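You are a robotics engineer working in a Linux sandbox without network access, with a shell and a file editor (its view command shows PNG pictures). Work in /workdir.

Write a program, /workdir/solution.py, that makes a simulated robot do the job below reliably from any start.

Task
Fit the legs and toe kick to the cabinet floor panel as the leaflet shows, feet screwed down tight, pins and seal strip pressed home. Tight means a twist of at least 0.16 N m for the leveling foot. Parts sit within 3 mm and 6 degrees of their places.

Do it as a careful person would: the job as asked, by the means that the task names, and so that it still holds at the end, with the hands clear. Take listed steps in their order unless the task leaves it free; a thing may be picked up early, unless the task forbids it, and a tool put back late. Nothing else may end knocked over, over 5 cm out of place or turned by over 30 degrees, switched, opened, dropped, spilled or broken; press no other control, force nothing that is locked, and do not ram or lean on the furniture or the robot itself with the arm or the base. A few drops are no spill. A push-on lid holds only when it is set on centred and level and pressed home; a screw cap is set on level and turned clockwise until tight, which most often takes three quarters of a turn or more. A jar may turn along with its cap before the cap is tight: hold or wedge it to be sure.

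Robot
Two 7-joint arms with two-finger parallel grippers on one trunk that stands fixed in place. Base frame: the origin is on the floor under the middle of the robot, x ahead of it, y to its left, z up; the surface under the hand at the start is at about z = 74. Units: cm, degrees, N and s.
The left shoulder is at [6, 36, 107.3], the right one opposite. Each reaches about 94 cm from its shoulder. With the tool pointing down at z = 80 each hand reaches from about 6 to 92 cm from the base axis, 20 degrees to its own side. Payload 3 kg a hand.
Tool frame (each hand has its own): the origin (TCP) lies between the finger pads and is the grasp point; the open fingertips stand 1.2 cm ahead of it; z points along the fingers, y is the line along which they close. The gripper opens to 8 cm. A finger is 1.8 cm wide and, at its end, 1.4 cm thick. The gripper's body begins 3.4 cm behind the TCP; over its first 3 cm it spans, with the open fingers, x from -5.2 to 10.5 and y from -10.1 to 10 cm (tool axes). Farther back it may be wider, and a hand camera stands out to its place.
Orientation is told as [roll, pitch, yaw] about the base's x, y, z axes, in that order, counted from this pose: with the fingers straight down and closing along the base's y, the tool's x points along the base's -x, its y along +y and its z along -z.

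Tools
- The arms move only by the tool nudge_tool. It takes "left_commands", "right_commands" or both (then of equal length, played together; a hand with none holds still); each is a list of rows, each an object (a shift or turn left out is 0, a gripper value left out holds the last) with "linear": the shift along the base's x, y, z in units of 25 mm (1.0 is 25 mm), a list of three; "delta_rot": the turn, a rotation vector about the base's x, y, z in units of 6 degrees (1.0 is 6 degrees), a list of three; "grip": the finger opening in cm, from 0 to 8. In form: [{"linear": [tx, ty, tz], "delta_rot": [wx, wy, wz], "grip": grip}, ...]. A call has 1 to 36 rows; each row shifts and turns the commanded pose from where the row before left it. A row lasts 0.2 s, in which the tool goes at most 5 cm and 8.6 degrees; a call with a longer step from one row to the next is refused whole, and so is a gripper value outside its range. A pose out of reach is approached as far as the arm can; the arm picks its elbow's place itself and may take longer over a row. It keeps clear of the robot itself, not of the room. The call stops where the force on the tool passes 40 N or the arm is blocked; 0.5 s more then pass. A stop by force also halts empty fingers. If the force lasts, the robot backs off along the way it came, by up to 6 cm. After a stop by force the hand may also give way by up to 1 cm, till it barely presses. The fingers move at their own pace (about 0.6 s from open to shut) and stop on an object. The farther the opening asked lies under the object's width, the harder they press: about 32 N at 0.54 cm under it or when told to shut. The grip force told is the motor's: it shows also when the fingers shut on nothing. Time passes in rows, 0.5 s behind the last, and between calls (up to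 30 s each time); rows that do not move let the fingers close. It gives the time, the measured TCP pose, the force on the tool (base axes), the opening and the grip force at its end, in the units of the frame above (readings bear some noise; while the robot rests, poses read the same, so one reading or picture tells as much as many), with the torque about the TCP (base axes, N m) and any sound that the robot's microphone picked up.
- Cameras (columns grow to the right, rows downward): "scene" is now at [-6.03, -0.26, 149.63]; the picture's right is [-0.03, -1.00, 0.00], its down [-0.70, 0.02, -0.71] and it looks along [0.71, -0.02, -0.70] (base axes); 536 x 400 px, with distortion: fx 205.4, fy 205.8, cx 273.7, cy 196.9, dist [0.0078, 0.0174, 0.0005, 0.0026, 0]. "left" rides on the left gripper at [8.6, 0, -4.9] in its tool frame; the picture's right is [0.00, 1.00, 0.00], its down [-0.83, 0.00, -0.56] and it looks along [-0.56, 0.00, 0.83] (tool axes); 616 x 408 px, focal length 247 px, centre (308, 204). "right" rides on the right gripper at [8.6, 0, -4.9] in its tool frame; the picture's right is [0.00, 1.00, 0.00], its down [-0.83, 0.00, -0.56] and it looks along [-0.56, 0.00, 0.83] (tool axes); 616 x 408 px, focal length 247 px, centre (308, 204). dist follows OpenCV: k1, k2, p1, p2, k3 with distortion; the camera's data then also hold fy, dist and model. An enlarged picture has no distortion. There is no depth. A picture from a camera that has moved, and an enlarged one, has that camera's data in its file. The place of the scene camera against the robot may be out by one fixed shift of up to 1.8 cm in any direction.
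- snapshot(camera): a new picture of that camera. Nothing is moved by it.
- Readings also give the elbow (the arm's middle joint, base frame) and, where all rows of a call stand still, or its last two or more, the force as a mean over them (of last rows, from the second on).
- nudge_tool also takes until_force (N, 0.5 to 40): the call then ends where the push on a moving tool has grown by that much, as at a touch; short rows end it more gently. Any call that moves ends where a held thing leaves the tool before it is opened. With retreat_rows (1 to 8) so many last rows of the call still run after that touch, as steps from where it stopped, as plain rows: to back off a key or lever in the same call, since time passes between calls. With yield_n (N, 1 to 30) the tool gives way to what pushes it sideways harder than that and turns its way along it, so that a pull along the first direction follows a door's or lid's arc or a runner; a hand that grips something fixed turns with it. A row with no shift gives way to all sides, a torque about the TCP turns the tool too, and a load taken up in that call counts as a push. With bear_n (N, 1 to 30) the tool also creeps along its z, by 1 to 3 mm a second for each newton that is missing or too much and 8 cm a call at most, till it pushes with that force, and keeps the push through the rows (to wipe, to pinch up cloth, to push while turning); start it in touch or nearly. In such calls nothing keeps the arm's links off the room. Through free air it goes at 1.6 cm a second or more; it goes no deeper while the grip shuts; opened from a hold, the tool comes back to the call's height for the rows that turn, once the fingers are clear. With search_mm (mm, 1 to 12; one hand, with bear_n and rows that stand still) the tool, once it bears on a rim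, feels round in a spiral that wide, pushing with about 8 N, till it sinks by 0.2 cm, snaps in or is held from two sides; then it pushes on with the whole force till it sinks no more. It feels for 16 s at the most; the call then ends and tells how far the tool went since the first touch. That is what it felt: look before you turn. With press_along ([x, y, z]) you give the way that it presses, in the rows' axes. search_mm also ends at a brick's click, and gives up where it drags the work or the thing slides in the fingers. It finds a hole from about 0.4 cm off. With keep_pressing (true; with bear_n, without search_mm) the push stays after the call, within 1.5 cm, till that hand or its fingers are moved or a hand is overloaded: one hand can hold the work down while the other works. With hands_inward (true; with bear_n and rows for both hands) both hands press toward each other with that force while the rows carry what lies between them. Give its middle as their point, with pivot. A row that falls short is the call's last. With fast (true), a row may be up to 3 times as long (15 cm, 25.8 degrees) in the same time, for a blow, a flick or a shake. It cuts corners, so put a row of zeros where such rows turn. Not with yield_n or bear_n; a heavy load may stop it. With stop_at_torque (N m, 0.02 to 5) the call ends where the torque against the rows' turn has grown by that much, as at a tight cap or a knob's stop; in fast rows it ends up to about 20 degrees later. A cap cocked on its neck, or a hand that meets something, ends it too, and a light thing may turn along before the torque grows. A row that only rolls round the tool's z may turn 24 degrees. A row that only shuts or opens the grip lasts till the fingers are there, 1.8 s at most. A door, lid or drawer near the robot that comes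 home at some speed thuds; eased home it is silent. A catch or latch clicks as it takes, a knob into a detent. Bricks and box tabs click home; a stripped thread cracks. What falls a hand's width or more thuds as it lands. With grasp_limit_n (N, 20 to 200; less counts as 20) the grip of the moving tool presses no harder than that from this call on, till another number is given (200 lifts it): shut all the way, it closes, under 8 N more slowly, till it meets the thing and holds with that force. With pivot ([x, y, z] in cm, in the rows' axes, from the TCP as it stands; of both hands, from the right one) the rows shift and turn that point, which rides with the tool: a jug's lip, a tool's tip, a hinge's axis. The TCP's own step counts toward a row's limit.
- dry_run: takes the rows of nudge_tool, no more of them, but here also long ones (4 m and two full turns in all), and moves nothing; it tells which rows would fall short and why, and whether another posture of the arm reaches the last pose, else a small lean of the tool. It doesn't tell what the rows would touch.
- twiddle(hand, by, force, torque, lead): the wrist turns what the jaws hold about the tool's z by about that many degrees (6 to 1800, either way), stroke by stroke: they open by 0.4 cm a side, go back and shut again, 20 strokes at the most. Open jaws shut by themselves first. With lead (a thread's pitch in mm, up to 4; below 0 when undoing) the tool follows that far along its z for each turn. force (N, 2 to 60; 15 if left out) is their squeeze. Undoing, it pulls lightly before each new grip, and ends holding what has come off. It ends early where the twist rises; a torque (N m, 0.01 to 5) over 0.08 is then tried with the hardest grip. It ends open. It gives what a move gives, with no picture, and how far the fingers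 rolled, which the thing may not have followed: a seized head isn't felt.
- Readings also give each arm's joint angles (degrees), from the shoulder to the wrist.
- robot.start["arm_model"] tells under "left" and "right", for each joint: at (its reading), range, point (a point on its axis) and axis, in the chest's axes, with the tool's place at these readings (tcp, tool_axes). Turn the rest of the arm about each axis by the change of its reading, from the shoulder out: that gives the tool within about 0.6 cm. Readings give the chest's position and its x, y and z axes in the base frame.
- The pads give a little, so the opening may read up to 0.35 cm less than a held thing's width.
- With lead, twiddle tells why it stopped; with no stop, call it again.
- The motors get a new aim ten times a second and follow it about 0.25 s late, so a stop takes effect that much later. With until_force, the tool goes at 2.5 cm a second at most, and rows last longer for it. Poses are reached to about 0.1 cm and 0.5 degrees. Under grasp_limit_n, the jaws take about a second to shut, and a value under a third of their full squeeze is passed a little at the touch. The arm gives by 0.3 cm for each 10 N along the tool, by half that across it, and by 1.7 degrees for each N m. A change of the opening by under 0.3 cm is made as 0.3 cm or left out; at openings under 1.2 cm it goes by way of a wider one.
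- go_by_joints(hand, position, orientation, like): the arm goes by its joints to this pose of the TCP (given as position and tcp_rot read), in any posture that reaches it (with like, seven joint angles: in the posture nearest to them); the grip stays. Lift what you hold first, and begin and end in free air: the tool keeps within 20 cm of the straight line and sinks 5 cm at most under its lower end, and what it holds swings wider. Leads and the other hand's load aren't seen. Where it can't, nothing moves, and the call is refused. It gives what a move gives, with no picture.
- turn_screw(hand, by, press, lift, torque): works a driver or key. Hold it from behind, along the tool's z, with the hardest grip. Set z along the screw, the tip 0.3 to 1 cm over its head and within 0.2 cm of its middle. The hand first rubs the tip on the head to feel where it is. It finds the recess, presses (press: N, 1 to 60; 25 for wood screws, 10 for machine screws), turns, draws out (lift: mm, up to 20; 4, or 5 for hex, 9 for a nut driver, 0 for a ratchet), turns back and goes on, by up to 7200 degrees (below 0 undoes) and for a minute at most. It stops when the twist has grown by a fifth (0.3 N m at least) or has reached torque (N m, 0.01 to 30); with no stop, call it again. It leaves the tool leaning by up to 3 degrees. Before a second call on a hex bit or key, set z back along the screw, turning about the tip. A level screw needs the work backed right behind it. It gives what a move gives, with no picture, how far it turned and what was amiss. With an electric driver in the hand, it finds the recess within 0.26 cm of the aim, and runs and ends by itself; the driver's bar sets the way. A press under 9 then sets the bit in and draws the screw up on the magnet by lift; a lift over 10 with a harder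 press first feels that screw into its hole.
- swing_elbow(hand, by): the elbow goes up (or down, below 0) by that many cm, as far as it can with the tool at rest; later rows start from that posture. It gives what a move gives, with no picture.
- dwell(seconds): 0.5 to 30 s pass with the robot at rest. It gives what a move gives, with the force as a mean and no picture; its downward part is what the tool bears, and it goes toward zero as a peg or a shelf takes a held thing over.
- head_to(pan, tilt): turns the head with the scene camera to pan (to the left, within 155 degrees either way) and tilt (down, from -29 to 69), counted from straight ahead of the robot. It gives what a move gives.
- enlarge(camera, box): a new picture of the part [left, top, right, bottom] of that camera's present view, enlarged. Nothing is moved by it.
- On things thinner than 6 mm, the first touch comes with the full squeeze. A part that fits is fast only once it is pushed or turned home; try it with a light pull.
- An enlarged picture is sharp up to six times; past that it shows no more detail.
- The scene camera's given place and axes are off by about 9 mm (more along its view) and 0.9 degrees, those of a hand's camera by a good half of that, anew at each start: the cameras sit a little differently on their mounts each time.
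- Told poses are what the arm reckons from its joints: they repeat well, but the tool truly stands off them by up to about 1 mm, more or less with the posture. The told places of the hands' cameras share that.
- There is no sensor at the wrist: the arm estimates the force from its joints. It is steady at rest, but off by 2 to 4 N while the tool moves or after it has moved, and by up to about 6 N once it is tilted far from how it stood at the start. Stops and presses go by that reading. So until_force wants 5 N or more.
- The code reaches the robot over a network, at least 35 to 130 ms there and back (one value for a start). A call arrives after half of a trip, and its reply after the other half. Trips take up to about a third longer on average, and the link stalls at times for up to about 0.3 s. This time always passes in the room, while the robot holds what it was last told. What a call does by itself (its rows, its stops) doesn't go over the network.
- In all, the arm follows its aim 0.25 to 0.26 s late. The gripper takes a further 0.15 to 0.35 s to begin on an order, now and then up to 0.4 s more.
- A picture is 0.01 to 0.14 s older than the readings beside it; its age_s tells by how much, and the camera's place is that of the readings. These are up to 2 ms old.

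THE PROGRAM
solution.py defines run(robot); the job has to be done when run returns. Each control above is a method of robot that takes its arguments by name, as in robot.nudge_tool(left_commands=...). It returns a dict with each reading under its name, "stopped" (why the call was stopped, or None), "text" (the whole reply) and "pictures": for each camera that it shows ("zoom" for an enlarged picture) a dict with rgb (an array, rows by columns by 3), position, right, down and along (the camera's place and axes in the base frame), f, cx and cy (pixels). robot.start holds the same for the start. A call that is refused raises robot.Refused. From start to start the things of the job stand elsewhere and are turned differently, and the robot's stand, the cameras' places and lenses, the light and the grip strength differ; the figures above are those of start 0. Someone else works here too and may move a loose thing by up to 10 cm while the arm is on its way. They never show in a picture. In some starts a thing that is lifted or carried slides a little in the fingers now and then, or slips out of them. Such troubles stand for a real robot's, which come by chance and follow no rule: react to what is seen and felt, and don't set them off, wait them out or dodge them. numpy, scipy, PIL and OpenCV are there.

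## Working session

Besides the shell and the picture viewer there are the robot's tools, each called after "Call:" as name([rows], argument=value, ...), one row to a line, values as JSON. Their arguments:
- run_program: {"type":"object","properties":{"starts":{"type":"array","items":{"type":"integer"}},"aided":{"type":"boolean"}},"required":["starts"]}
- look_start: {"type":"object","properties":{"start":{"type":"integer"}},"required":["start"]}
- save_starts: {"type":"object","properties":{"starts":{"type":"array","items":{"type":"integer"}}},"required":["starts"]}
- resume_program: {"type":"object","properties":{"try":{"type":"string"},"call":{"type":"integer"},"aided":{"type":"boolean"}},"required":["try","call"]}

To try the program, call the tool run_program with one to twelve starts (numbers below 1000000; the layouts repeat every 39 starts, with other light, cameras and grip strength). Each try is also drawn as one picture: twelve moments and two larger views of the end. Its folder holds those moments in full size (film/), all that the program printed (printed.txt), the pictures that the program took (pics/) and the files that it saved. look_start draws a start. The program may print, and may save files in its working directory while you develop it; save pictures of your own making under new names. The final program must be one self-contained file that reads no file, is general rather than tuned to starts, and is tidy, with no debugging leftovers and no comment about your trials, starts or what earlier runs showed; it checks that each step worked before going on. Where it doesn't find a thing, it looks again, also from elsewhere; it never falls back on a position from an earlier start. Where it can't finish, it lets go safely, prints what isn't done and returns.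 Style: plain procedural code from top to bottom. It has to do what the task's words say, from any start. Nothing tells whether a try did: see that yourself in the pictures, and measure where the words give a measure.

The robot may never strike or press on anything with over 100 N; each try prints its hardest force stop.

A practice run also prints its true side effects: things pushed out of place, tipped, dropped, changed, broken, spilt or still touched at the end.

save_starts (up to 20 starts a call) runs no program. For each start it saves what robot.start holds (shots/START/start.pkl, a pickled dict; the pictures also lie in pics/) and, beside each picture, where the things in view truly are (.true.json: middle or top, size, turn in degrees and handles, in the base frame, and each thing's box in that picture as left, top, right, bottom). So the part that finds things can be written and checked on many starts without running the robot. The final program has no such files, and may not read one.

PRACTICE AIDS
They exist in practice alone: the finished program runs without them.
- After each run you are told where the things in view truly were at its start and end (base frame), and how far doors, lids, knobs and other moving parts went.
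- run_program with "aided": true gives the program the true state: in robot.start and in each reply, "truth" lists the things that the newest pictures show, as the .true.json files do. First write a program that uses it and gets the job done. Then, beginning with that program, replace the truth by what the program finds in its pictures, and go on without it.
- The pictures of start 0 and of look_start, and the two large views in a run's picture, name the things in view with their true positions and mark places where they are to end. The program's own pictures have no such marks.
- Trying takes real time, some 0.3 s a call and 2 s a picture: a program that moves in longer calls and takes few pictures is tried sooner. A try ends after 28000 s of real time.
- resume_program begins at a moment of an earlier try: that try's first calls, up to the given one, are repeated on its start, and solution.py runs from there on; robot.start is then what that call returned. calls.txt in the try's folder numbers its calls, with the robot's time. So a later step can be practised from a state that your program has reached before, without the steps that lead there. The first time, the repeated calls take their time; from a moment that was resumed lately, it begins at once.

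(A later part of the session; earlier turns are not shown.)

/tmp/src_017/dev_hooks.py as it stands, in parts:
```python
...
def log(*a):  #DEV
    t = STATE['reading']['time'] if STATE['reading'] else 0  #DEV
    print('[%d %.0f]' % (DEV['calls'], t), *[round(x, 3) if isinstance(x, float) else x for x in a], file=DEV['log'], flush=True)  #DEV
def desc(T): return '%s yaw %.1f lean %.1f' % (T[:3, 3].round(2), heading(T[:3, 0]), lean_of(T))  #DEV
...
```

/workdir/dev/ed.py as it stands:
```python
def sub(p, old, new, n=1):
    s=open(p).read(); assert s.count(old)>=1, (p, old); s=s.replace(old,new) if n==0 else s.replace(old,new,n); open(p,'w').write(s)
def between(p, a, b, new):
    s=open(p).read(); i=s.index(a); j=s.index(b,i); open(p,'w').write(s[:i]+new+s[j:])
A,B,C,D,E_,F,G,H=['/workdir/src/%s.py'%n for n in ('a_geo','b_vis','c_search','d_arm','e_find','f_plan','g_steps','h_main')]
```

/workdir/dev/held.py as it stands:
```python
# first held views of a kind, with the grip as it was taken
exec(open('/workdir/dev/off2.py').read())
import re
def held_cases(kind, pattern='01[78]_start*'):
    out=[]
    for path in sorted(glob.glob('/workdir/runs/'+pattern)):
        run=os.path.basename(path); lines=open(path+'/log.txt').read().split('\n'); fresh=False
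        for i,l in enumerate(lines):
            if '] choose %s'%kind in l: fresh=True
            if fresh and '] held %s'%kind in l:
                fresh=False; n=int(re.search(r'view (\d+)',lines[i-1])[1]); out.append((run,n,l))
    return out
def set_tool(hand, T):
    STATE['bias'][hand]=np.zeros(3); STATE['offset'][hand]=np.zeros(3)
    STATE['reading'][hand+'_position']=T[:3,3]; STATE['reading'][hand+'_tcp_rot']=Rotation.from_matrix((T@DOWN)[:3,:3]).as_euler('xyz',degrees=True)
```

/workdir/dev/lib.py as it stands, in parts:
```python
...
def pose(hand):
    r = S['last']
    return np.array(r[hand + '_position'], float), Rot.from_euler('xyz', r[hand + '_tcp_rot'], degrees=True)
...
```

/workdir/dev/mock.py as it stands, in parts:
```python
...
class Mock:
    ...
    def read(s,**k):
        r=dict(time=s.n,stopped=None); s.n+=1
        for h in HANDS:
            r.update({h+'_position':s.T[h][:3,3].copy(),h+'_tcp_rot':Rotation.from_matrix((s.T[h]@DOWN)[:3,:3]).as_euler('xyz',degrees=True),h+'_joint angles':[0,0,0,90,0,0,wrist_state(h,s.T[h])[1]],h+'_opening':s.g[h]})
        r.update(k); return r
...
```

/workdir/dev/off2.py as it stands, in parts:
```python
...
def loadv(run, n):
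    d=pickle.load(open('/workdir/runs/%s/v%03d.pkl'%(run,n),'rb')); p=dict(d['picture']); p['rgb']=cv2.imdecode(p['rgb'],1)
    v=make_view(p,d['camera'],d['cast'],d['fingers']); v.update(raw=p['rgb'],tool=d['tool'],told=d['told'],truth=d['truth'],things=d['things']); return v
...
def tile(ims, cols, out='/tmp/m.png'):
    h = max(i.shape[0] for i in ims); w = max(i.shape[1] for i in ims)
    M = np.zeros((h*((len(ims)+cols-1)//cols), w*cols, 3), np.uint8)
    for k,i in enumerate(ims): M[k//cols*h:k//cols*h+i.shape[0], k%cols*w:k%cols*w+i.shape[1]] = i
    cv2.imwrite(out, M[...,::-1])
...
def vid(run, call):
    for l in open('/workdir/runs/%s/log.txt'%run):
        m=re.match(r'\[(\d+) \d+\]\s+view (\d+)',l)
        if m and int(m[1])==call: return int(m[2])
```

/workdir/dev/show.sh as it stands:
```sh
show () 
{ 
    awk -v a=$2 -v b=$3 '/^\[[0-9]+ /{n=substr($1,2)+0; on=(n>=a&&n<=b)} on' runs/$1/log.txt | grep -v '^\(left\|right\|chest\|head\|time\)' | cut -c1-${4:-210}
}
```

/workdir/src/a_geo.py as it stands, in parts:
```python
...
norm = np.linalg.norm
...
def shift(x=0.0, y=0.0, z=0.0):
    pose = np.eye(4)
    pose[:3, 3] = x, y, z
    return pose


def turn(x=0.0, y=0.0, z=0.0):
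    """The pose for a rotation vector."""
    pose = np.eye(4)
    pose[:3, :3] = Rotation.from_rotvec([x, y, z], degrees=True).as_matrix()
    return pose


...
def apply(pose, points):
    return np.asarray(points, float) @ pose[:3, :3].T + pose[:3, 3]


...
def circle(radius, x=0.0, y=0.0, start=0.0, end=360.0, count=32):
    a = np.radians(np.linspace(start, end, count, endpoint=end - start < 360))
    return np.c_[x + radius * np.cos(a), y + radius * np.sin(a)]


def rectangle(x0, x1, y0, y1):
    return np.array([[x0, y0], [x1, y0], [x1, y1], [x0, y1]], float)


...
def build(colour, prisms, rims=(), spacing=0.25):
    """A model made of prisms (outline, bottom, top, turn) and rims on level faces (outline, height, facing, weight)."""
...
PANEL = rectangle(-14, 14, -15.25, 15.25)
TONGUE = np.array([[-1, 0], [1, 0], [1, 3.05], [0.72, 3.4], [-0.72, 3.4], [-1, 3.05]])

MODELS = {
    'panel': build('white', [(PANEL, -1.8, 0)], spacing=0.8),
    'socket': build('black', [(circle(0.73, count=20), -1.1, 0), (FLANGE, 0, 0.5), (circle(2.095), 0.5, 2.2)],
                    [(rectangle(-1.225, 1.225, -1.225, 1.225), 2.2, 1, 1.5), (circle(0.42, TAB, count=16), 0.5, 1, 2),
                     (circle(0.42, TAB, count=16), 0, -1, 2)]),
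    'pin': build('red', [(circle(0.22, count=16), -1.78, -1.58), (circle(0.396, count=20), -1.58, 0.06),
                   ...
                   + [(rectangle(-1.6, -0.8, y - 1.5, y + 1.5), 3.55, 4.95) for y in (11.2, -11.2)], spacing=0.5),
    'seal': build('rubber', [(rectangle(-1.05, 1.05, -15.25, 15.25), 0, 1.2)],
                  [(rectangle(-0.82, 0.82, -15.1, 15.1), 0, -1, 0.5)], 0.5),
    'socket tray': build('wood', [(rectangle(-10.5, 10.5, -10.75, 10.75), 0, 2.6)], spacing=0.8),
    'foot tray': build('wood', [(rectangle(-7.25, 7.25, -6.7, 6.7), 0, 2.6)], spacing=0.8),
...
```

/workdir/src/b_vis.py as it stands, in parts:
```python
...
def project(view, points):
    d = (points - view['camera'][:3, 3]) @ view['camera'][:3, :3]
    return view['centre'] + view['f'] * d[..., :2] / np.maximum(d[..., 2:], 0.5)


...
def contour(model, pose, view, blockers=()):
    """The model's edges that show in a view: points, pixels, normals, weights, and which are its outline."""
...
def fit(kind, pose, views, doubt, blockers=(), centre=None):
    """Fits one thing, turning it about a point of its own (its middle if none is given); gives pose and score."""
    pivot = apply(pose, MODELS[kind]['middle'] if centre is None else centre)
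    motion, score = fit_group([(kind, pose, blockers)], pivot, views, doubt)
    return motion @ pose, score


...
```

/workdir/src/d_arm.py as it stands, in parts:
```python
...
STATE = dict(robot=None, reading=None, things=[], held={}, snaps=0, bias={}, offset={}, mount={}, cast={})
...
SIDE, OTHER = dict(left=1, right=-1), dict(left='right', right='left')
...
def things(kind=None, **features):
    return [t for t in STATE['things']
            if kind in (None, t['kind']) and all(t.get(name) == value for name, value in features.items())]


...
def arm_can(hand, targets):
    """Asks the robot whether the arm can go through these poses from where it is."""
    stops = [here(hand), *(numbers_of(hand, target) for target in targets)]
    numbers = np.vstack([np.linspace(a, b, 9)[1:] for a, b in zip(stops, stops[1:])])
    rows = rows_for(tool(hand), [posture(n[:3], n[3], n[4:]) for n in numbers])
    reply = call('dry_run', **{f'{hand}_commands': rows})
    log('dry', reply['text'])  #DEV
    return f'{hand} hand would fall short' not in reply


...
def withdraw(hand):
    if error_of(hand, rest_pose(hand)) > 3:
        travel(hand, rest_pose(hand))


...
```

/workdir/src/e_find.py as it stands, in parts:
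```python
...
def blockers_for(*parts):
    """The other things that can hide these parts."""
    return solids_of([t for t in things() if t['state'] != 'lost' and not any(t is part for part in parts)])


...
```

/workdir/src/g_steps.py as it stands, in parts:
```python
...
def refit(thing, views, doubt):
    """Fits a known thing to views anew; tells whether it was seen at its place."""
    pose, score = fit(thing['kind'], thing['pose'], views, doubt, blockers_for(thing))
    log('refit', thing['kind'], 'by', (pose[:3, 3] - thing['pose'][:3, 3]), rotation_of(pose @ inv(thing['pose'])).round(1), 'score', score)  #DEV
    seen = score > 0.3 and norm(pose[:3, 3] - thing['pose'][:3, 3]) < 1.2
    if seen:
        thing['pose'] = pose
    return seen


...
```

```bash
cd /workdir && . dev/show.sh; show 018_start16 205 305 170 | grep -v '    \. \|view\|refit work\|stage one\|dry\|search leg'; echo; show 018_start16 449 460 190
```

```text
[207 425] in place leg 3 [-0.01 -0.01  0.01] yaw 0.1 lean 0.4 score 0.707 ('cabinet leg', [69.9, -11.4, 79.9], -90.0, 0, [76.3, 83.5])
[207 425] CHECKPOINT leg2_0 call 207
[207 425] choose leg left cost 0.227 [84.8 26.9 80.2 21.   0.  -0.   0. ] [70.2 11.1 82.4 29.4  0.  -0.   0. ] open 4.6 at [0.  0.  6.2]
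[209 430] refit leg by [-0.036 -0.025 -0.004] [ 0.2 -0.3  1.5] score 0.566
[214 438] TROUBLE the leg slipped out of the fingers
[215 439] CHECKPOINT leg2_1 call 215
[221 450] found again leg [84.42 19.66 75.52] yaw -128.8 lean 89.6 0.726 ('cabinet leg', [87.1, 17.3, 75.5], 50.0, 90, [73.6, 77.5])
[221 450] choose leg left cost 6.539 [ 87.7  16.6  76.4 -41.6   4.5 -17.6   0. ] [ 63.9  -0.8  78.2 -46.8   2.9 -18.    0. ] open 4.6 at [-0.77 -0.44  4.44]
[224 466] refit leg by [ 0.017 -0.009 -0.028] [-0.2  0.7  0.1] score 0.674
[232 482] CHECKPOINT leg2_2 call 232
[238 494] found again leg [61.03  2.53 77.3 ] yaw -134.5 lean 89.7 0.807 ('cabinet leg', [63.5, -0.1, 77.3], 45.0, 90, [75.4, 79.3])
[238 494] choose leg right cost 5.786 [ 64.5  -0.7  78.3 -50.3  15.9  33.9  -0. ] [ 69.   11.1  81.   -1.1  -1.1 -55.    0. ] open 4.0 at [-1.    0.02  4.75]
[239 494] choose leg left cost 3.74 [ 65.4  -1.9  77.3 -45.5  -0.2  -0.2   0. ] [ 65.3  -1.9  77.4 -46.   -0.2  -0.2   0. ] open 4.6 at [0.  0.  6.2]
[239 494] choose leg left cost 3.796 [ 65.4  -1.9  77.3 -45.5  -0.2  -0.2   0. ] [ 66.   -0.7  77.4 -16.   -0.1  -0.3   0. ] open 4.6 at [0.  0.  6.2]
[241 513] refit leg by [-0.007  0.025 -0.019] [-2.  2.  0.] score 0.783
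[249 528] CHECKPOINT leg2_3 call 249
[255 539] found again leg [60.01  1.08 77.36] yaw -106.0 lean 90.1 0.828 ('cabinet leg', [63.4, 0.1, 77.3], 74.0, 90, [75.4, 79.3])
[255 539] choose leg right cost 3.983 [ 63.3   0.2  78.1 164.4   9.4  33.8  -0. ] [ 69.3  10.9  79.7 194.7  14.  -53.2   0. ] open 4.6 at [-0.71 -0.19  3.42]
[256 539] choose leg left cost 3.705 [ 66.   -0.6  77.3 -15.6   0.    0.1  -0. ] [ 66.   -0.7  77.4 -15.2   0.    0.1  -0. ] open 4.6 at [0.  0.  6.2]
[256 539] choose leg left cost 3.761 [ 66.   -0.6  77.3 -15.6   0.    0.1  -0. ] [ 65.3  -1.8  77.4 -45.2   0.1   0.1  -0. ] open 4.6 at [0.  0.  6.2]
[258 559] refit leg by [ 0.025 -0.006 -0.138] [-0.6  0.1 -0.1] score 0.822
[266 574] CHECKPOINT leg2_4 call 266
[272 586] found again leg [60.99  2.58 77.33] yaw -134.5 lean 89.9 0.81 ('cabinet leg', [63.4, 0.0, 77.3], 45.0, 90, [75.4, 79.3])
[272 586] choose leg right cost 4.756 [ 63.5   0.1  78.  -45.   31.7  31.7  -0. ] [ 69.4  10.9  79.8  14.3  11.1 -43.6   0. ] open 4.6 at [-0.62 -0.16  3.54]
[273 586] choose leg left cost 3.74 [ 65.4  -1.8  77.3 -45.   -0.1  -0.1   0. ] [ 65.3  -1.9  77.4 -45.6  -0.1  -0.1   0. ] open 4.6 at [0.  0.  6.2]
[273 586] choose leg left cost 3.796 [ 65.4  -1.8  77.3 -45.   -0.1  -0.1   0. ] [ 66.   -0.7  77.4 -15.6  -0.   -0.1   0. ] open 4.6 at [0.  0.  6.2]
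[273 586] choose leg left cost 3.798 [ 65.4  -1.8  77.3 -45.   -0.1  -0.1   0. ] [ 64.1  -2.5  77.4 -75.6  -0.1  -0.    0. ] open 4.6 at [0.  0.  6.2]
[275 608] refit leg by [-0.017 -0.011 -0.04 ] [-1.8  1.7  0. ] score 0.791
[283 623] CHECKPOINT leg2_5 call 283
[289 635] found again leg [62.57  3.45 77.29] yaw -165.5 lean 89.9 0.804 ('cabinet leg', [63.4, -0.1, 77.3], 14.0, 90, [75.4, 79.3])
[289 635] choose leg left cost 5.425 [ 63.7  -1.1  78.3 -75.7  33.9   8.6  -0. ] [ 69.   10.8  81.   13.4  12.7 -53.5   0. ] open 4.6 at [-0.97 -0.23  4.75]
[292 656] refit leg by [-0.015  0.03   0.009] [-1.3  3.7 -0. ] score 0.868
[298 669] held leg by [ 0.021  0.008 -0.065] [-0.9  0.3 -1. ] score 0.708 1 0.708
[301 674] lowered [-0.02   0.082 -0.057] [-0.2 -0.1  0.2]
[304 677] in place leg 2 [-0.   -0.06 -0.02] yaw 88.2 lean 0.1 score 0.696 ('cabinet leg', [69.8, 11.1, 79.9], -179.0, 0, [76.3, 83.5])
[304 677] CHECKPOINT leg1_0 call 304
[304 677] choose leg left cost 0.518 [85.9 32.9 80.2 39.1  3.2 -3.9  0. ] [ 53.1 -11.4  82.5  30.4   2.5  -4.3   0. ] open 4.6 at [0.  0.  6.2]

[449 1338]     . l 11  [73.49 21.72 96.06] [ -0.1 -24.1 -89.9] F [-0.4  1.1  0.3] g 8.01 0.1 
[450 1338]     view 106 left 247.0
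[450 1338] refit work by [-0.021 -0.037 -0.023] [ 0. -0. -0.] score 0.618 1
[450 1338] in place board None [ 0.12 -0.03  0.03] yaw 0.2 lean 0.3 score 0.79 ('toe kick board', [74.6, -0.2, 79.9], 90.0, 0, [75.8, 84.1])
[450 1338] CHECKPOINT sealNone_0 call 450
[450 1338] choose seal right cost 1.345 [ 69.6 -27.4  76.    0.    0.   -0.    0. ] [74.4 -0.2 85.1 90.   0.  -0.   0. ] open 3.5 at [0.   0.   1.95]
[451 1347]     . l 19  [ 47.99  38.11 102.99] [ 0.4 -0.1  0. ] F [ 1.8 -1.6 -1.3] g 8.01 0.1 
[452 1351]     . r 18  [ 69.59 -27.34  80.46] [ 0.1 -0.1 -0.1] F [-1.1  0.   3.7] g 3.51 0.2 
[453 1351]     view 107 right 247.0
[453 1351] refit seal by [ 0.135 -0.937 -0.002] [-0.  -0.   0.1] score 0.554
[454 1354]     . r 4 {'until_force': 12} [ 69.69 -28.32  77.83] [ 0.  -0.2 -0.2] F [-1.   0.7  9.5] g 3.48 0.1 
[455 1355]     . r 4 {'until_force': 10} [ 69.69 -28.34  77.81] [-0.5 -0.2 -0.4] F [ 0.4 -0.7  2.5] g 3.51 0.3 {'stopped': 'stopped in row 3 (right hand): FORCE'}
[456 1356]     . r 1  [ 69.69 -28.35  77.81] [-0.4 -0.2 -0.3] F [ 0.2 -0.6  3.9] g 3.51 0.1 
[457 1357]     . r 2  [ 69.66 -28.31  82.27] [-0.3 -0.3 -0.3] F [-0.3  0.4  1. ] g 3.51 0.1 
[457 1357] TROUBLE the seal did not come to lie between the fingers
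[458 1358]     . r 6  [ 69.63 -28.34  93.04] [-0.3 -0.2 -0.3] F [-1.   0.1  0.3] g 3.51 0.1 
[458 1358] CHECKPOINT sealNone_1 call 458
[459 1360]     . r 3  [ 64.28 -28.38  91.76] [0.1 0.3 0.1] F [-1.   0.4  2.2] g 7.95 0.0 
[460 1360]     view 108 right 247.0
```

```bash
cd /workdir && . dev/show.sh; grep -A3 "\] dry" runs/018_start16/log.txt | grep -v "^--" | cut -c1-420 | head -24; cat > /tmp/t4.py <<'EOF'
exec(open('/workdir/dev/off2.py').read())
ims=[]
for run,call in (('018_start16',453),('018_start10',375)):
    n=vid(run,call) or vid(run,call-1); v=loadv(run,n)
    im=v['raw'].copy(); im=cv2.resize(im,None,fx=1.3,fy=1.3)
    for t in v['things']:
        if t['kind'] in ('seal','foot tray','rest'):
            print(run,t['kind'],desc(t['pose']))
            _,uv,nn,w,rim=contour(MODELS[t['kind']],t['pose'],v)
            for q,r in zip(uv,rim): cv2.circle(im,tuple(np.rint((q+0.5)*1.3).astype(int)),1,(0,255,0) if t['kind']!='seal' else (255,0,255),-1)
    ims.append(im)
tile(ims,1)
EOF
python3 /tmp/t4.py; show 018_start10 370 397 170 | grep -v 'view\|refit work\|stage one'
```

```text
[222 450] dry every row is in reach
[223 466]     . l 22  [87.62 16.64 80.91] [ 15.3 -10.3 -43.2] F [ 0.5 -2.1  0.8] g 4.59 0.0 
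[224 466]     view 57 left 247.0
[224 466] refit leg by [ 0.017 -0.009 -0.028] [-0.2  0.7  0.1] score 0.674
[239 494] dry right hand would fall short: row 6, 7, 8, 9, 10, 11, 12, 13, 14, 15, 16, 17, 18, 19, 20, 21, 22, 23, 24, 25, 26, 27, 28, 29, 30, 31, 32 (row 6: the arm would meet the other arm; short by 3.7 cm and 5.0 degrees; another posture of the arm reaches the last pose)
[239 494] choose leg left cost 3.74 [ 65.4  -1.9  77.3 -45.5  -0.2  -0.2   0. ] [ 65.3  -1.9  77.4 -46.   -0.2  -0.2   0. ] open 4.6 at [0.  0.  6.2]
[239 494] choose leg left cost 3.796 [ 65.4  -1.9  77.3 -45.5  -0.2  -0.2   0. ] [ 66.   -0.7  77.4 -16.   -0.1  -0.3   0. ] open 4.6 at [0.  0.  6.2]
[240 513]     . l 20  [65.35 -1.97 81.88] [ -0.2  -0.4 -45.6] F [ 0.  -0.4  0.6] g 4.56 0.1 
[256 539] dry right hand would fall short: row 6, 7, 8, 9, 10, 11, 12, 13, 14, 15, 16, 17, 18, 19, 20, 21, 22, 23, 24, 25, 26, 27, 28, 29, 30, 31, 32 (row 6: the arm would meet the other arm; short by 4.2 cm and 15.0 degrees; another posture of the arm reaches the last pose)
[256 539] choose leg left cost 3.705 [ 66.   -0.6  77.3 -15.6   0.    0.1  -0. ] [ 66.   -0.7  77.4 -15.2   0.    0.1  -0. ] open 4.6 at [0.  0.  6.2]
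[256 539] choose leg left cost 3.761 [ 66.   -0.6  77.3 -15.6   0.    0.1  -0. ] [ 65.3  -1.8  77.4 -45.2   0.1   0.1  -0. ] open 4.6 at [0.  0.  6.2]
[257 559]     . l 16  [65.99 -0.52 81.77] [  0.    0.1 -15.6] F [2.1 0.8 1.2] g 4.59 0.0 
[273 586] dry right hand would fall short: row 7, 8, 9, 10, 11, 12, 13, 14, 15, 16, 17, 18, 19, 20, 21, 22, 23, 24, 25, 26, 27, 28, 29, 30, 31, 32 (row 7: the arm would meet the other arm; short by 5.7 cm and 8.0 degrees; no clear posture reaches the last pose from here; it does with the tool turned by [-10.0, -3.0, -11.0] degrees about the base axes)
[273 586] choose leg left cost 3.74 [ 65.4  -1.8  77.3 -45.   -0.1  -0.1   0. ] [ 65.3  -1.9  77.4 -45.6  -0.1  -0.1   0. ] open 4.6 at [0.  0.  6.2]
[273 586] choose leg left cost 3.796 [ 65.4  -1.8  77.3 -45.   -0.1  -0.1   0. ] [ 66.   -0.7  77.4 -15.6  -0.   -0.1   0. ] open 4.6 at [0.  0.  6.2]
[273 586] choose leg left cost 3.798 [ 65.4  -1.8  77.3 -45.   -0.1  -0.1   0. ] [ 64.1  -2.5  77.4 -75.6  -0.1  -0.    0. ] open 4.6 at [0.  0.  6.2]
[290 635] dry every row is in reach
[291 656]     . l 28  [63.67 -1.17 82.76] [  0.   35.1 -75.7] F [ 2.6 -1.3  0.8] g 4.59 0.1 
[292 656]     view 73 left 247.0
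[292 656] refit leg by [-0.015  0.03   0.009] [-1.3  3.7 -0. ] score 0.868
[319 702] dry every row is in reach
[320 707]     . l 20  [92.85 28.66 84.61] [ -0.3 -24.9   3.2] F [ 0.5 -2.2 -0.4] g 4.62 0.1 
[321 707]     view 79 left 247.0
[321 707] refit leg by [ 0.043  0.025 -0.02 ] [ 0.3 -0.4 -2.2] score 0.608
018_start16 seal [ 69.59 -27.39  74.  ] yaw 90.0 lean 0.0
018_start16 foot tray [ 63.45 -38.72  74.  ] yaw 6.0 lean 0.0
018_start16 rest [ 72.76 -21.68  74.  ] yaw -89.9 lean 0.0
018_start10 seal [ 72.95 -28.28  74.  ] yaw 90.6 lean 0.0
018_start10 foot tray [ 66.   -38.44  74.  ] yaw 2.3 lean 0.0
018_start10 rest [ 72.85 -21.83  74.  ] yaw -90.1 lean 0.0
[371 1101]     . l 11  [73.48 21.82 96.15] [  0.2 -24.  -90.3] F [-1.2 -0.8  0.6] g 8.0 0.1 
[372 1101] in place board None [-0.01 -0.    0.02] yaw 0.0 lean 0.1 score 0.794 ('toe kick board', [74.4, 0.1, 79.9], 90.0, 0, [75.8, 84.1])
[372 1101] CHECKPOINT sealNone_0 call 372
[372 1101] choose seal right cost 1.737 [ 76.  -28.2  75.5   0.6   0.   -0.    0. ] [74.2  3.  84.7 90.4  0.  -0.   0. ] open 3.5 at [ 0.   -3.    1.45]
[373 1110]     . l 19  [ 47.97  38.02 102.96] [-0.1 -0.1  0.3] F [-0.2 -1.8 -0.8] g 8.0 0.0 
[374 1115]     . r 20  [ 75.93 -28.3   79.86] [0.2 0.1 0.5] F [-1.8 -0.1 -0.4] g 3.49 0.0 
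[375 1115] refit seal by [ 0.188 -0.676  0.01 ] [ 0. -0.  0.] score 0.374
[376 1116]     . r 3 {'until_force': 12} [ 76.22 -28.93  77.05] [0.2 0.1 0.5] F [-1.1  0.4 -2.2] g 3.49 0.1 
[377 1118]     . r 4 {'until_force': 10} [ 76.22 -28.86  76.65] [0.2 0.  0.5] F [-2.   0.6  0.4] g 3.49 0.3 {'stopped': 'stopped in row 4 (right hand): FORCE'}
[378 1118]     . r 1  [ 76.22 -28.87  76.65] [0.2 0.  0.5] F [-2.1  0.6  0.3] g 3.49 0.1 
[379 1120]     . r 2  [ 76.12 -28.91  80.95] [0.2 0.1 0.5] F [-2.   1.4 -1.1] g 3.49 0.1 
[379 1120] TROUBLE the seal did not come to lie between the fingers
[380 1121]     . r 6  [ 76.14 -28.89  93.15] [0.2 0.  0.5] F [-1.7  0.9 -0.4] g 3.49 0.0 
[380 1121] CHECKPOINT sealNone_1 call 380
[381 1123]     . r 6  [ 67.71 -28.97  91.77] [ 0.2 -0.1  0. ] F [-2.1 -0.9 -1.2] g 8.0 0.0 
[383 1126]     . r 14  [ 72.39 -31.49  92.45] [-0.2 10.4 75.1] F [-1.4  0.2 -0.5] g 8.0 0.0 
[385 1131]     . r 20  [ 69.69 -24.74  91.76] [ -0.1  -0.3 -50.2] F [-1.3  1.  -1.5] g 8.0 0.1 
[386 1131] search seal 14 [('[ 79.77 -26.57  73.94] yaw 90.6 lean 2.2', 0.78), ('[ 79.77 -26.57  73.94] yaw 90.6 lean 2.2', 0.78), ('[ 79.77 -26.57  73.94] yaw 90.6 lean 
[386 1131] found again seal [ 79.77 -26.57  73.94] yaw 90.6 lean 2.2 0.782 ('toe kick clip', [70.5, -11.1, 79.7], -90.0, 0, [78.0, 81.4])
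[386 1131] shove seal right [ 62.4 -26.5  75.9  90.    0.   -0.    0. ] [8. 0. 0.]
[387 1165]     . r 26  [ 62.36 -26.53  80.39] [ 0.   0.  90.3] F [-2.3  0.2 -0.6] g 0.0 25.7 
[388 1168]     . r 6 {'until_force': 10} [ 62.35 -26.55  75.88] [ 0.1  0.  90.3] F [-1.4  1.1 -0.3] g 0.0 25.4 
[389 1171]     . r 17 {'until_force': 10} [ 70.27 -26.48  75.91] [ 0.1  0.  90.2] F [-1.3 -1.7 -0.1] g 0.0 25.7 
[390 1173]     . r 5  [ 70.35 -26.55  80.48] [ 0.   0.  90.2] F [-0.9 -0.7 -1.8] g 0.0 25.4 
[390 1173] CHECKPOINT sealNone_2 call 390
[391 1178]     . r 20  [ 82.27 -26.5   91.68] [ 0.2  0.3 -0.1] F [-1.9 -0.6  1. ] g 7.97 0.1 
[393 1181]     . r 14  [ 83.26 -29.53  92.47] [-0.2  9.9 74.9] F [-1.2 -0.1 -1.1] g 7.97 0.0 
[395 1186]     . r 20  [ 83.67 -22.39  91.81] [  0.1   0.  -49.8] F [-1.7 -0.7 -1.5] g 7.97 0.0 
[396 1186] search seal 14 [('[ 86.96 -26.6   74.06] yaw 90.2 lean 1.9', 0.79), ('[ 86.96 -26.6   74.06] yaw 90.2 lean 1.9', 0.79), ('[ 86.96 -26.6   74.06] yaw 90.2 lean 
[396 1186] found again seal [ 86.96 -26.6   74.06] yaw 90.2 lean 1.9 0.793 ('toe kick clip', [70.5, -11.1, 79.7], -90.0, 0, [78.0, 81.4])
[396 1186] choose seal right cost 1.441 [ 86.8 -26.5  75.7   0.4  -1.9  -9.9   0. ] [74.3 -0.2 84.8 90.1 10.   0.  -0. ] open 3.5 at [0.   0.19 1.68]
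[397 1216]     . r 16  [ 86.76 -26.53  80.2 ] [-1.8 -9.9  0.5] F [-0.8  0.  -0.7] g 3.46 0.1 
```

View /tmp/m.png

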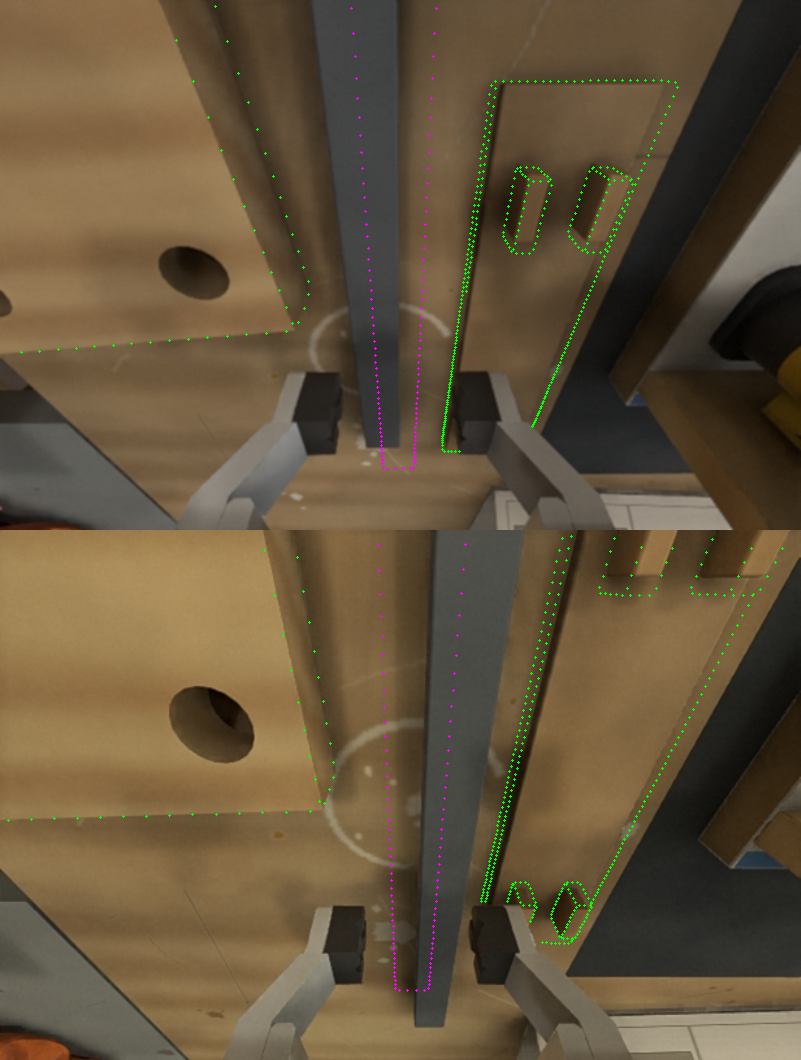

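```bash
cd /workdir && . dev/show.sh; show 018_start16 490 560 190 | grep -v '    \. \|view\|stage one'; grep -h "in place seal\|held seal" runs/018_start*/log.txt | cut -c1-110; python3 - <<'EOF'
import glob,re,numpy as np
d={}
for p in glob.glob('/workdir/runs/018_start*/log.txt'):
    for l in open(p):
        m=re.search(r'\] refit (\w+) by \[([^\]]*)\].*score ([\d.]+)',l)
        if m and m[1]!='work': d.setdefault(m[1],[]).append((np.linalg.norm([float(x) for x in m[2].split()]),float(m[3])))
for k,v in d.items():
    v=np.array(v); print(k,len(v),'shift',np.sort(v[:,0])[-5:].round(2),'score',np.sort(v[:,1])[:5],np.median(v[:,1]))
EOF
```

```text
[495 1466] pressed 24 0.085
[500 1482] pressed 38 0.164
[504 1491] pressed 38 0.134
[509 1507] pressed 38 0.075
[514 1514] refit work by [-0.019  0.044 -0.009] [ 0.  -0.   0.1] score 0.629 1
[514 1514] in place seal None [ 0.02 -0.48 -0.04] yaw -179.9 lean 0.4 score 0.756 ('toe kick board', [74.6, -0.2, 79.9], 90.0, 0, [75.8, 84.1])
[519 1532] refit work by [-0.062 -0.07   0.033] [ 0.  -0.   0.2] score 0.573 1
[519 1532] in place seal None [ 0.04 -0.53 -0.1 ] yaw 180.0 lean 0.2 score 0.824 ('toe kick board', [74.6, -0.2, 79.9], 90.0, 0, [75.8, 84.1])
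[519 1532] TROUBLE the seal does not sit in its place
[519 1532] CHECKPOINT sealNone_2 call 519
[525 1547] refit work by [ 0.01  -0.001  0.043] [ 0. -0.  0.] score 0.466 1
[525 1547] search seal 32 [('[74.35 -0.77 83.22] yaw -179.7 lean 0.3', 0.8), ('[74.62  0.6  74.63] yaw -179.8 lean 0.4', 0.73), ('[74.62  0.6  74.63] yaw -179.7 lean 0.3', 0.73)]
[525 1547] found again seal [74.35 -0.77 83.22] yaw -179.7 lean 0.3 0.804 ('toe kick board', [74.6, -0.2, 79.9], 90.0, 0, [75.8, 84.1])
[525 1547] choose seal right cost 1.001 [74.3 -0.8 84.7 90.3  0.2  0.1 -0. ] [74.3 -0.2 84.7 90.2  0.  -0.   0. ] open 3.5 at [0.   0.   1.45]
[527 1579] refit seal by [0.007 0.048 0.151] [-0.8 -0.1 -0.1] score 0.778
[536 1593] held seal by [-0.104 -0.042  0.144] [ 0.2 -0.6 -0. ] score 0.665 1 0.665
[536 1593] refit work by [ 0.06   0.06  -0.077] [ 0.  -0.  -0.2] score 0.606 1
[536 1593] in place board None [ 0.15 -0.06  0.14] yaw -0.0 lean 0.6 score 0.781 ('toe kick board', [74.6, -0.2, 79.9], 90.0, 0, [75.8, 84.1])
[537 1599] seal 1.4 [-0.024 -0.013  1.352] [ 0.  -0.2 -0.3]
[538 1600] seal 1.1 [-0.004  0.027  1.152] [ 0.  -0.2 -0.3]
[539 1603] seal -0.4 [0.036 0.087 0.112] [ 0.  -0.4 -0.1]
[546 1618] pressed 24 0.167
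[550 1627] pressed 24 0.177
[556 1644] pressed 24 0.127
[407 1233] held seal by [0.17  0.028 0.166] [-0.4  0.1 -0.1] score 0.677 1 0.677
[432 1288] in place seal None [ 0.05  0.16 -0.09] yaw -179.9 lean 0.2 score 0.708 ('toe kick board', [74.4, 0.
[379 1132] held seal by [ 0.09  -0.078 -0.056] [ 0.5 -0.1 -0.5] score 0.649 1 0.649
[404 1188] in place seal None [-0.01  0.08  0.03] yaw 179.9 lean 0.2 score 0.706 ('toe kick board', [74.5, 0.1
[475 1416] held seal by [-0.461 -0.066 -0.077] [-0.1  0.1  0.2] score 0.663 1 0.663
[514 1514] in place seal None [ 0.02 -0.48 -0.04] yaw -179.9 lean 0.4 score 0.756 ('toe kick board', [74.6, -0
[519 1532] in place seal None [ 0.04 -0.53 -0.1 ] yaw 180.0 lean 0.2 score 0.824 ('toe kick board', [74.6, -0.
[536 1593] held seal by [-0.104 -0.042  0.144] [ 0.2 -0.6 -0. ] score 0.665 1 0.665
[561 1652] in place seal None [-0.03  0.17  0.01] yaw 180.0 lean 0.3 score 0.692 ('toe kick board', [74.7, -0.
[381 1134] held seal by [0.091 0.012 0.005] [ 0.4  0.1 -0.6] score 0.64 1 0.64
[420 1229] in place seal None [ 0.06  0.06 -0.13] yaw -179.9 lean 0.4 score 0.689 ('toe kick board', [74.4, 0.
[421 1281] held seal by [ 0.042  0.025 -0.204] [-0.1  0.9 -0.3] score 0.693 1 0.693
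[446 1335] in place seal None [0.01 0.01 0.13] yaw -179.8 lean 0.2 score 0.745 ('toe kick board', [74.1, 0.3, 
[378 1124] held seal by [ 0.079  0.091 -0.086] [0.2 0.  0.3] score 0.625 1 0.625
[403 1181] in place seal None [ 0.08  0.06 -0.07] yaw -179.7 lean 0.4 score 0.626 ('toe kick board', [74.0, -0
[387 1161] held seal by [0.113 0.027 0.015] [ 0.5 -0.  -0.5] score 0.556 28 0.556
[412 1221] in place seal None [-0.   -0.02  0.07] yaw -179.9 lean 0.2 score 0.529 ('toe kick board', [73.5, 0.
[400 1205] held seal by [ 0.099 -0.065 -0.15 ] [ 0.3  0.1 -0.6] score 0.598 28 0.598
[425 1264] in place seal None [0.07 0.   0.02] yaw -179.6 lean 0.7 score 0.661 ('toe kick board', [73.5, -0.7,
[385 1143] held seal by [ 0.318 -0.047 -0.047] [ 0.1 -0.2 -0.6] score 0.629 1 0.629
[424 1238] in place seal None [ 0.03  0.09 -0.09] yaw -180.0 lean 0.4 score 0.652 ('toe kick board', [74.7, -0
socket 43 shift [0.13 0.14 0.14 0.15 0.18] score [0.496 0.527 0.544 0.573 0.575] 0.629
pin 43 shift [0.12 0.13 0.13 0.14 0.14] score [0.711 0.734 0.74  0.743 0.754] 0.868
leg 41 shift [0.16 0.19 0.2  0.22 0.25] score [0.482 0.502 0.505 0.519 0.527] 0.59
clip 18 shift [0.17 0.17 0.19 0.21 0.21] score [0.562 0.564 0.581 0.629 0.655] 0.6835
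foot 37 shift [0.13 0.14 0.15 0.15 0.18] score [0.523 0.62  0.621 0.625 0.626] 0.692
board 9 shift [0.13 0.13 0.13 0.14 0.39] score [0.706 0.708 0.72  0.735 0.749] 0.749
seal 14 shift [0.16 0.17 0.7  0.95 1.14] score [0.374 0.554 0.625 0.644 0.669] 0.7565
```

```bash
cd /workdir && . dev/show.sh; show 018_start16 464 480 190 | grep -v 'stage one'; cat > /tmp/t4.py <<'EOF'
exec(open('/workdir/dev/held.py').read())
run='018_start16'; ns=[vid(run,473),vid(run,475)]; print(ns)
vs=[loadv(run,n) for n in ns]
STATE['things']=[dict(t,barred=[],missed=[]) for t in vs[1]['things']]
part=things('seal')[0]; ims=[]
for dy in np.arange(-0.9,0.91,0.15):
    P=part['pose']@shift(y=dy)
    p,s=fit('seal',P,vs,[0.1,0.02,0.1,0.3,0.3,0.3],blockers_for(part)); print(round(dy,2),desc(p),round(s,3),[round(fit('seal',p,[v],[0.01]*6,blockers_for(part))[1],3) for v in vs])
for v in vs:
    for end in (15.25,-15.25):
        c=project(v,apply(part['pose'],[0,end,0.6]))
        s=6; A=np.array([[s,0,200-s*c[0]],[0,s,200-s*c[1]]]); im=cv2.warpAffine(v['raw'],A,(400,400),flags=cv2.INTER_CUBIC); im=(255*(im/255.)**0.6).astype(np.uint8)
        _,uv,nn,w,rim=contour(MODELS['seal'],part['pose'],v)
        for q,r in zip(uv,rim): cv2.circle(im,tuple(np.rint(A@[*q,1]).astype(int)),1,(0,255,0) if r else (0,200,255),-1)
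        ims.append(im)
tile(ims,2)
EOF
python3 /tmp/t4.py
```

```text
[464 1369]     view 110 right 247.0
[464 1369] refit work by [-0.222 -0.067  0.084] [-0.  -0.   0.2] score 0.534 1
[464 1369] search seal 14 [('[ 66.76 -28.32  73.99] yaw 90.1 lean 1.4', 0.76), ('[ 66.76 -28.32  73.99] yaw 90.1 lean 1.4', 0.76), ('[ 66.76 -28.32  73.99] yaw 90.1 lean 1.4', 0.76)]
[464 1369] found again seal [ 66.76 -28.32  73.99] yaw 90.1 lean 1.4 0.759 ('cabinet leg', [69.9, -11.3, 79.9], -92.0, 0, [76.3, 83.5])
[464 1369] choose seal right cost 2.075 [ 63.8 -28.3  75.7   0.1  -1.4   0.1   0. ] [74.2 -3.2 84.9 90.3  0.  -0.   0. ] open 3.5 at [0.  3.  1.7]
[465 1399]     . r 15  [ 63.75 -28.29  80.14] [-1.4 -0.1  0.3] F [ 0.  -2.4  2.5] g 3.51 0.0 
[466 1399]     view 111 right 247.0
[466 1399] refit seal by [-0.011  0.017 -0.037] [ 1.  -0.2  0.1] score 0.779
[467 1401]     . r 3 {'until_force': 12} [ 63.81 -28.32  77.28] [-0.3  0.  -0.2] F [-1.   0.8  1.8] g 3.51 0.0 
[468 1402]     . r 4 {'until_force': 10} [ 63.7  -28.28  75.62] [-0.4  0.  -0.2] F [-1.1  0.   1.5] g 3.51 0.1 
[469 1403]     . r 1  [ 63.7  -28.28  75.63] [-0.3  0.  -0.2] F [-1.1 -0.1  1.4] g 2.13 32.7 
[470 1405]     . r 4  [ 63.7  -28.31  78.06] [-0.4  0.  -0.2] F [ 0.7 -0.1  0.9] g 2.13 32.8 
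[471 1409]     . r 20  [74.15 -3.19 86.69] [ 0.1  0.  90. ] F [-0.1 -0.1  1.5] g 2.13 33.0 
[472 1413]     . l 13  [63.12 16.9  96.55] [ -0.2 -22.1 -44.9] F [0.7 0.3 1. ] g 8.01 0.2 
[473 1413]     view 112 left 247.0
[474 1416]     . l 11  [73.27 21.66 96.13] [  0.1 -24.1 -89.8] F [-0.7  0.7 -0.8] g 8.01 0.1 
[475 1416]     view 113 left 247.0
[475 1416] held seal by [-0.461 -0.066 -0.077] [-0.1  0.1  0.2] score 0.663 1 0.663
[475 1416] refit work by [ 0.203  0.059 -0.096] [ 0.  -0.  -0.2] score 0.602 1
[475 1416] in place board None [ 0.16 -0.08  0.12] yaw 0.0 lean 0.8 score 0.736 ('toe kick board', [74.6, -0.2, 79.9], 90.0, 0, [75.8, 84.1])
[476 1422]     . r 2 {'until_force': 14} [74.33 -3.68 86.21] [ 0.1  0.  89.9] F [0.8 0.2 1.5] g 2.13 32.9 
[476 1422] seal 1.4 [-0.016  0.047  1.369] [0.1 0.1 0.1]
[477 1423]     . r 1 {'until_force': 14} [74.34 -3.78 86.  ] [ 0.   0.  89.9] F [1.  0.4 1.1] g 2.13 33.4 
[477 1423] seal 1.1 [-0.006 -0.053  1.159] [ 0.1 -0.   0.1]
[478 1425]     . r 11 {'until_force': 14} [74.36 -3.74 84.81] [-0.1 -0.1 90. ] F [-2.  -0.4  8.2] g 2.13 32.5 
[478 1425] seal -0.4 [ 0.014 -0.013 -0.031] [ 0.2 -0.1  0.2]
[479 1427]     . r 1  [74.36 -3.75 84.81] [ 0.  -0.1 90. ] F [-0.9  0.5  1.9] g 3.03 0.1 
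[480 1429]     . r 5  [74.32 -3.73 88.99] [ 0.  0. 90.] F [0.  0.  1.1] g 3.03 0.0 
[112, 113]
-0.9 [74.17  0.68 85.18] yaw 179.9 lean 0.1 0.591 [np.float64(0.626), np.float64(0.529)]
-0.75 [74.19  0.56 85.17] yaw -180.0 lean 0.4 0.606 [np.float64(0.631), np.float64(0.661)]
-0.6 [74.2   0.38 85.15] yaw 180.0 lean 0.2 0.642 [np.float64(0.626), np.float64(0.681)]
-0.45 [74.2   0.31 85.14] yaw 180.0 lean 0.1 0.641 [np.float64(0.625), np.float64(0.674)]
-0.3 [74.2   0.07 85.13] yaw 180.0 lean 0.4 0.666 [np.float64(0.681), np.float64(0.651)]
-0.15 [74.22 -0.05 85.11] yaw -180.0 lean 0.3 0.668 [np.float64(0.689), np.float64(0.649)]
0.0 [74.23 -0.13 85.1 ] yaw -180.0 lean 0.3 0.668 [np.float64(0.702), np.float64(0.634)]
0.15 [74.24 -0.19 85.09] yaw -180.0 lean 0.3 0.657 [np.float64(0.702), np.float64(0.611)]
0.3 [74.27 -0.39 85.07] yaw -179.8 lean 0.5 0.593 [np.float64(0.607), np.float64(0.576)]
0.45 [74.28 -0.51 85.06] yaw -179.7 lean 0.5 0.583 [np.float64(0.62), np.float64(0.525)]
0.6 [74.29 -0.68 85.06] yaw -179.6 lean 0.7 0.582 [np.float64(0.637), np.float64(0.506)]
0.75 [74.33 -0.91 85.03] yaw -179.4 lean 0.8 0.559 [np.float64(0.601), np.float64(0.492)]
0.9 [74.36 -1.   85.01] yaw -179.4 lean 0.9 0.554 [np.float64(0.616), np.float64(0.471)]
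```

View /tmp/m.png

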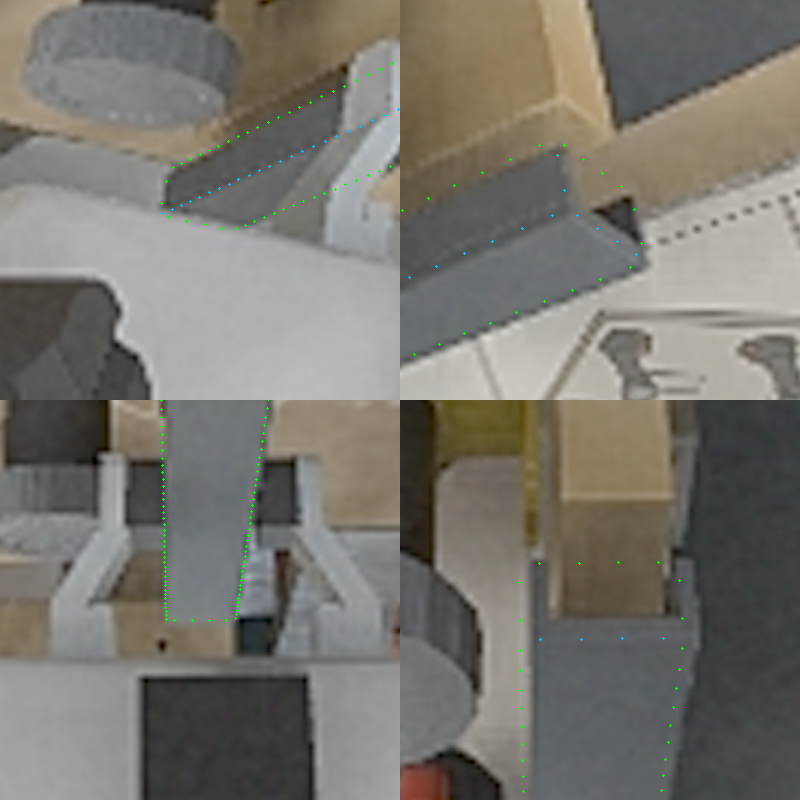

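```bash
cd /workdir && cat > /tmp/e4.py <<'EOF'
exec(open('/workdir/dev/ed.py').read())
sub(A,"""    'seal': build('rubber', [(rectangle(-1.05, 1.05, -15.25, 15.25), 0, 1.2)],
                  [(rectangle(-0.82, 0.82, -15.1, 15.1), 0, -1, 0.5)], 0.5),
""","""    'seal': build('rubber', [(CHANNEL, -15.25, 15.25, turn(x=90))], spacing=0.5),
""")
sub(A,"""TONGUE = ""","""CHANNEL = np.array([[-1.05, 0], [-0.81, 0], [-0.81, 0.9], [0.81, 0.9], [0.81, 0], [1.05, 0], [1.05, 1.2], [-1.05, 1.2]])
TONGUE = """)
sub(D,'''    """Asks the robot whether the arm can go through these poses from where it is."""
''','''    """Asks the robot whether the arm can go through these poses from where it is."""
    withdraw(OTHER[hand])
''')
sub(G,"seen = score > 0.3 and norm(pose[:3, 3] - thing['pose'][:3, 3]) < 1.2","seen = score > 0.35 and norm(pose[:3, 3] - thing['pose'][:3, 3]) < 0.6")
EOF
python3 /tmp/e4.py; cat > /tmp/t5.py <<'EOF'
exec(open('/workdir/dev/held.py').read())
import io
new=MODELS['seal']
old=build('rubber', [(rectangle(-1.05, 1.05, -15.25, 15.25), 0, 1.2)],[(rectangle(-0.82, 0.82, -15.1, 15.1), 0, -1, 0.5)], 0.5)
old['edges']=np.repeat(old['edges'], 1 + 3 * (abs(old['edges'][:, 1]) > 15.2), 0)
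for path in sorted(glob.glob('/workdir/runs/018_start*')):
    run=os.path.basename(path); lines=open(path+'/log.txt').read().split('\n'); ids=[]
    for l in lines:
        m=re.search(r'view (\d+)',l)
        if m: ids.append(int(m[1]))
        if 'held seal' in l or 'in place seal' in l:
            vs=[loadv(run,n) for n in ids[-2:]]
            STATE['things']=[dict(t,barred=[],missed=[]) for t in vs[1]['things']]
            part=things('seal')[0]; out=[]
            for mod in (old,new):
                MODELS['seal']=mod
                fs=[fit('seal',part['pose']@shift(y=dy),vs,[0.2,0.25,0.2,0.5,0.5,0.5],blockers_for(part)) for dy in (0,-0.4,0.4)]
                out.append(' '.join('%+.2f(%.2f)'%(p[1,3]-part['pose'][1,3],s) for p,s in fs)+' z%+.2f'%(fs[0][0][2,3]-part['pose'][2,3]))
            print(run,'held ' if 'held' in l else 'place',' | '.join(out))
EOF
python3 /tmp/t5.py
```

```text
018_start10 held  -0.14(0.60) +0.21(0.58) -0.14(0.60) z-0.20 | -0.11(0.66) +0.31(0.56) -0.10(0.66) z-0.19
018_start10 place +0.16(0.71) +0.43(0.69) +0.16(0.71) z-0.10 | -0.00(0.77) -0.00(0.77) -0.00(0.77) z-0.12
018_start14 held  -0.07(0.59) -0.13(0.59) -0.13(0.59) z+0.07 | -0.20(0.65) -0.17(0.65) -0.17(0.65) z+0.05
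018_start14 place +0.06(0.72) +0.08(0.71) +0.06(0.72) z+0.05 | +0.01(0.78) +0.01(0.78) +0.01(0.78) z+0.05
018_start16 held  +0.03(0.67) +0.04(0.67) -0.10(0.61) z+0.04 | +0.01(0.70) +0.02(0.70) +0.01(0.70) z+0.04
018_start16 place -0.41(0.76) +0.43(0.59) -0.42(0.76) z-0.04 | -0.43(0.78) +0.06(0.60) -0.43(0.78) z-0.05
018_start16 place -0.56(0.83) -0.56(0.83) -0.56(0.83) z-0.07 | -0.56(0.83) -0.56(0.83) -0.56(0.83) z-0.07
018_start16 held  +0.12(0.58) +0.14(0.59) +0.12(0.58) z-0.16 | +0.10(0.61) +0.10(0.61) +0.10(0.61) z-0.15
018_start16 place +0.10(0.69) +0.11(0.69) +0.10(0.69) z+0.03 | -0.07(0.75) -0.06(0.75) -0.06(0.75) z-0.00
018_start17 held  -0.09(0.57) -0.08(0.57) -0.09(0.57) z-0.02 | -0.12(0.63) -0.12(0.63) -0.12(0.63) z-0.02
018_start17 place +0.11(0.69) +0.10(0.69) +0.10(0.70) z-0.11 | +0.06(0.76) +0.07(0.76) +0.06(0.77) z-0.12
018_start18 held  -0.06(0.57) -0.06(0.57) -0.06(0.57) z+0.19 | -0.06(0.60) -0.05(0.59) -0.06(0.60) z+0.19
018_start18 place -0.04(0.81) +0.38(0.70) -0.05(0.81) z+0.16 | -0.06(0.78) -0.06(0.78) -0.06(0.78) z+0.14
018_start2 held  -0.07(0.49) +0.28(0.46) -0.07(0.49) z+0.03 | -0.11(0.53) -0.10(0.53) -0.11(0.53) z+0.02
018_start2 place +0.03(0.63) +0.03(0.63) +0.03(0.63) z-0.10 | -0.03(0.68) -0.03(0.68) -0.03(0.69) z-0.13
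018_start4 held  -0.11(0.51) +0.52(0.48) -0.11(0.51) z-0.02 | -0.11(0.57) +0.44(0.48) -0.11(0.57) z-0.02
018_start4 place -0.02(0.53) -0.03(0.53) -0.04(0.53) z+0.12 | -0.03(0.59) -0.03(0.59) -0.03(0.59) z+0.10
018_start5 held  +0.06(0.50) +0.46(0.49) +0.05(0.49) z+0.08 | -0.10(0.53) +0.45(0.49) -0.10(0.53) z+0.12
018_start5 place +0.38(0.63) +0.38(0.63) -0.02(0.72) z+0.05 | -0.11(0.72) -0.11(0.72) -0.11(0.72) z-0.02
018_start6 held  -0.31(0.54) +0.15(0.50) -0.32(0.54) z+0.07 | -0.26(0.58) -0.26(0.58) -0.26(0.58) z+0.07
018_start6 place +0.15(0.65) +0.13(0.65) +0.13(0.65) z-0.12 | +0.04(0.72) +0.05(0.72) +0.04(0.72) z-0.15
```

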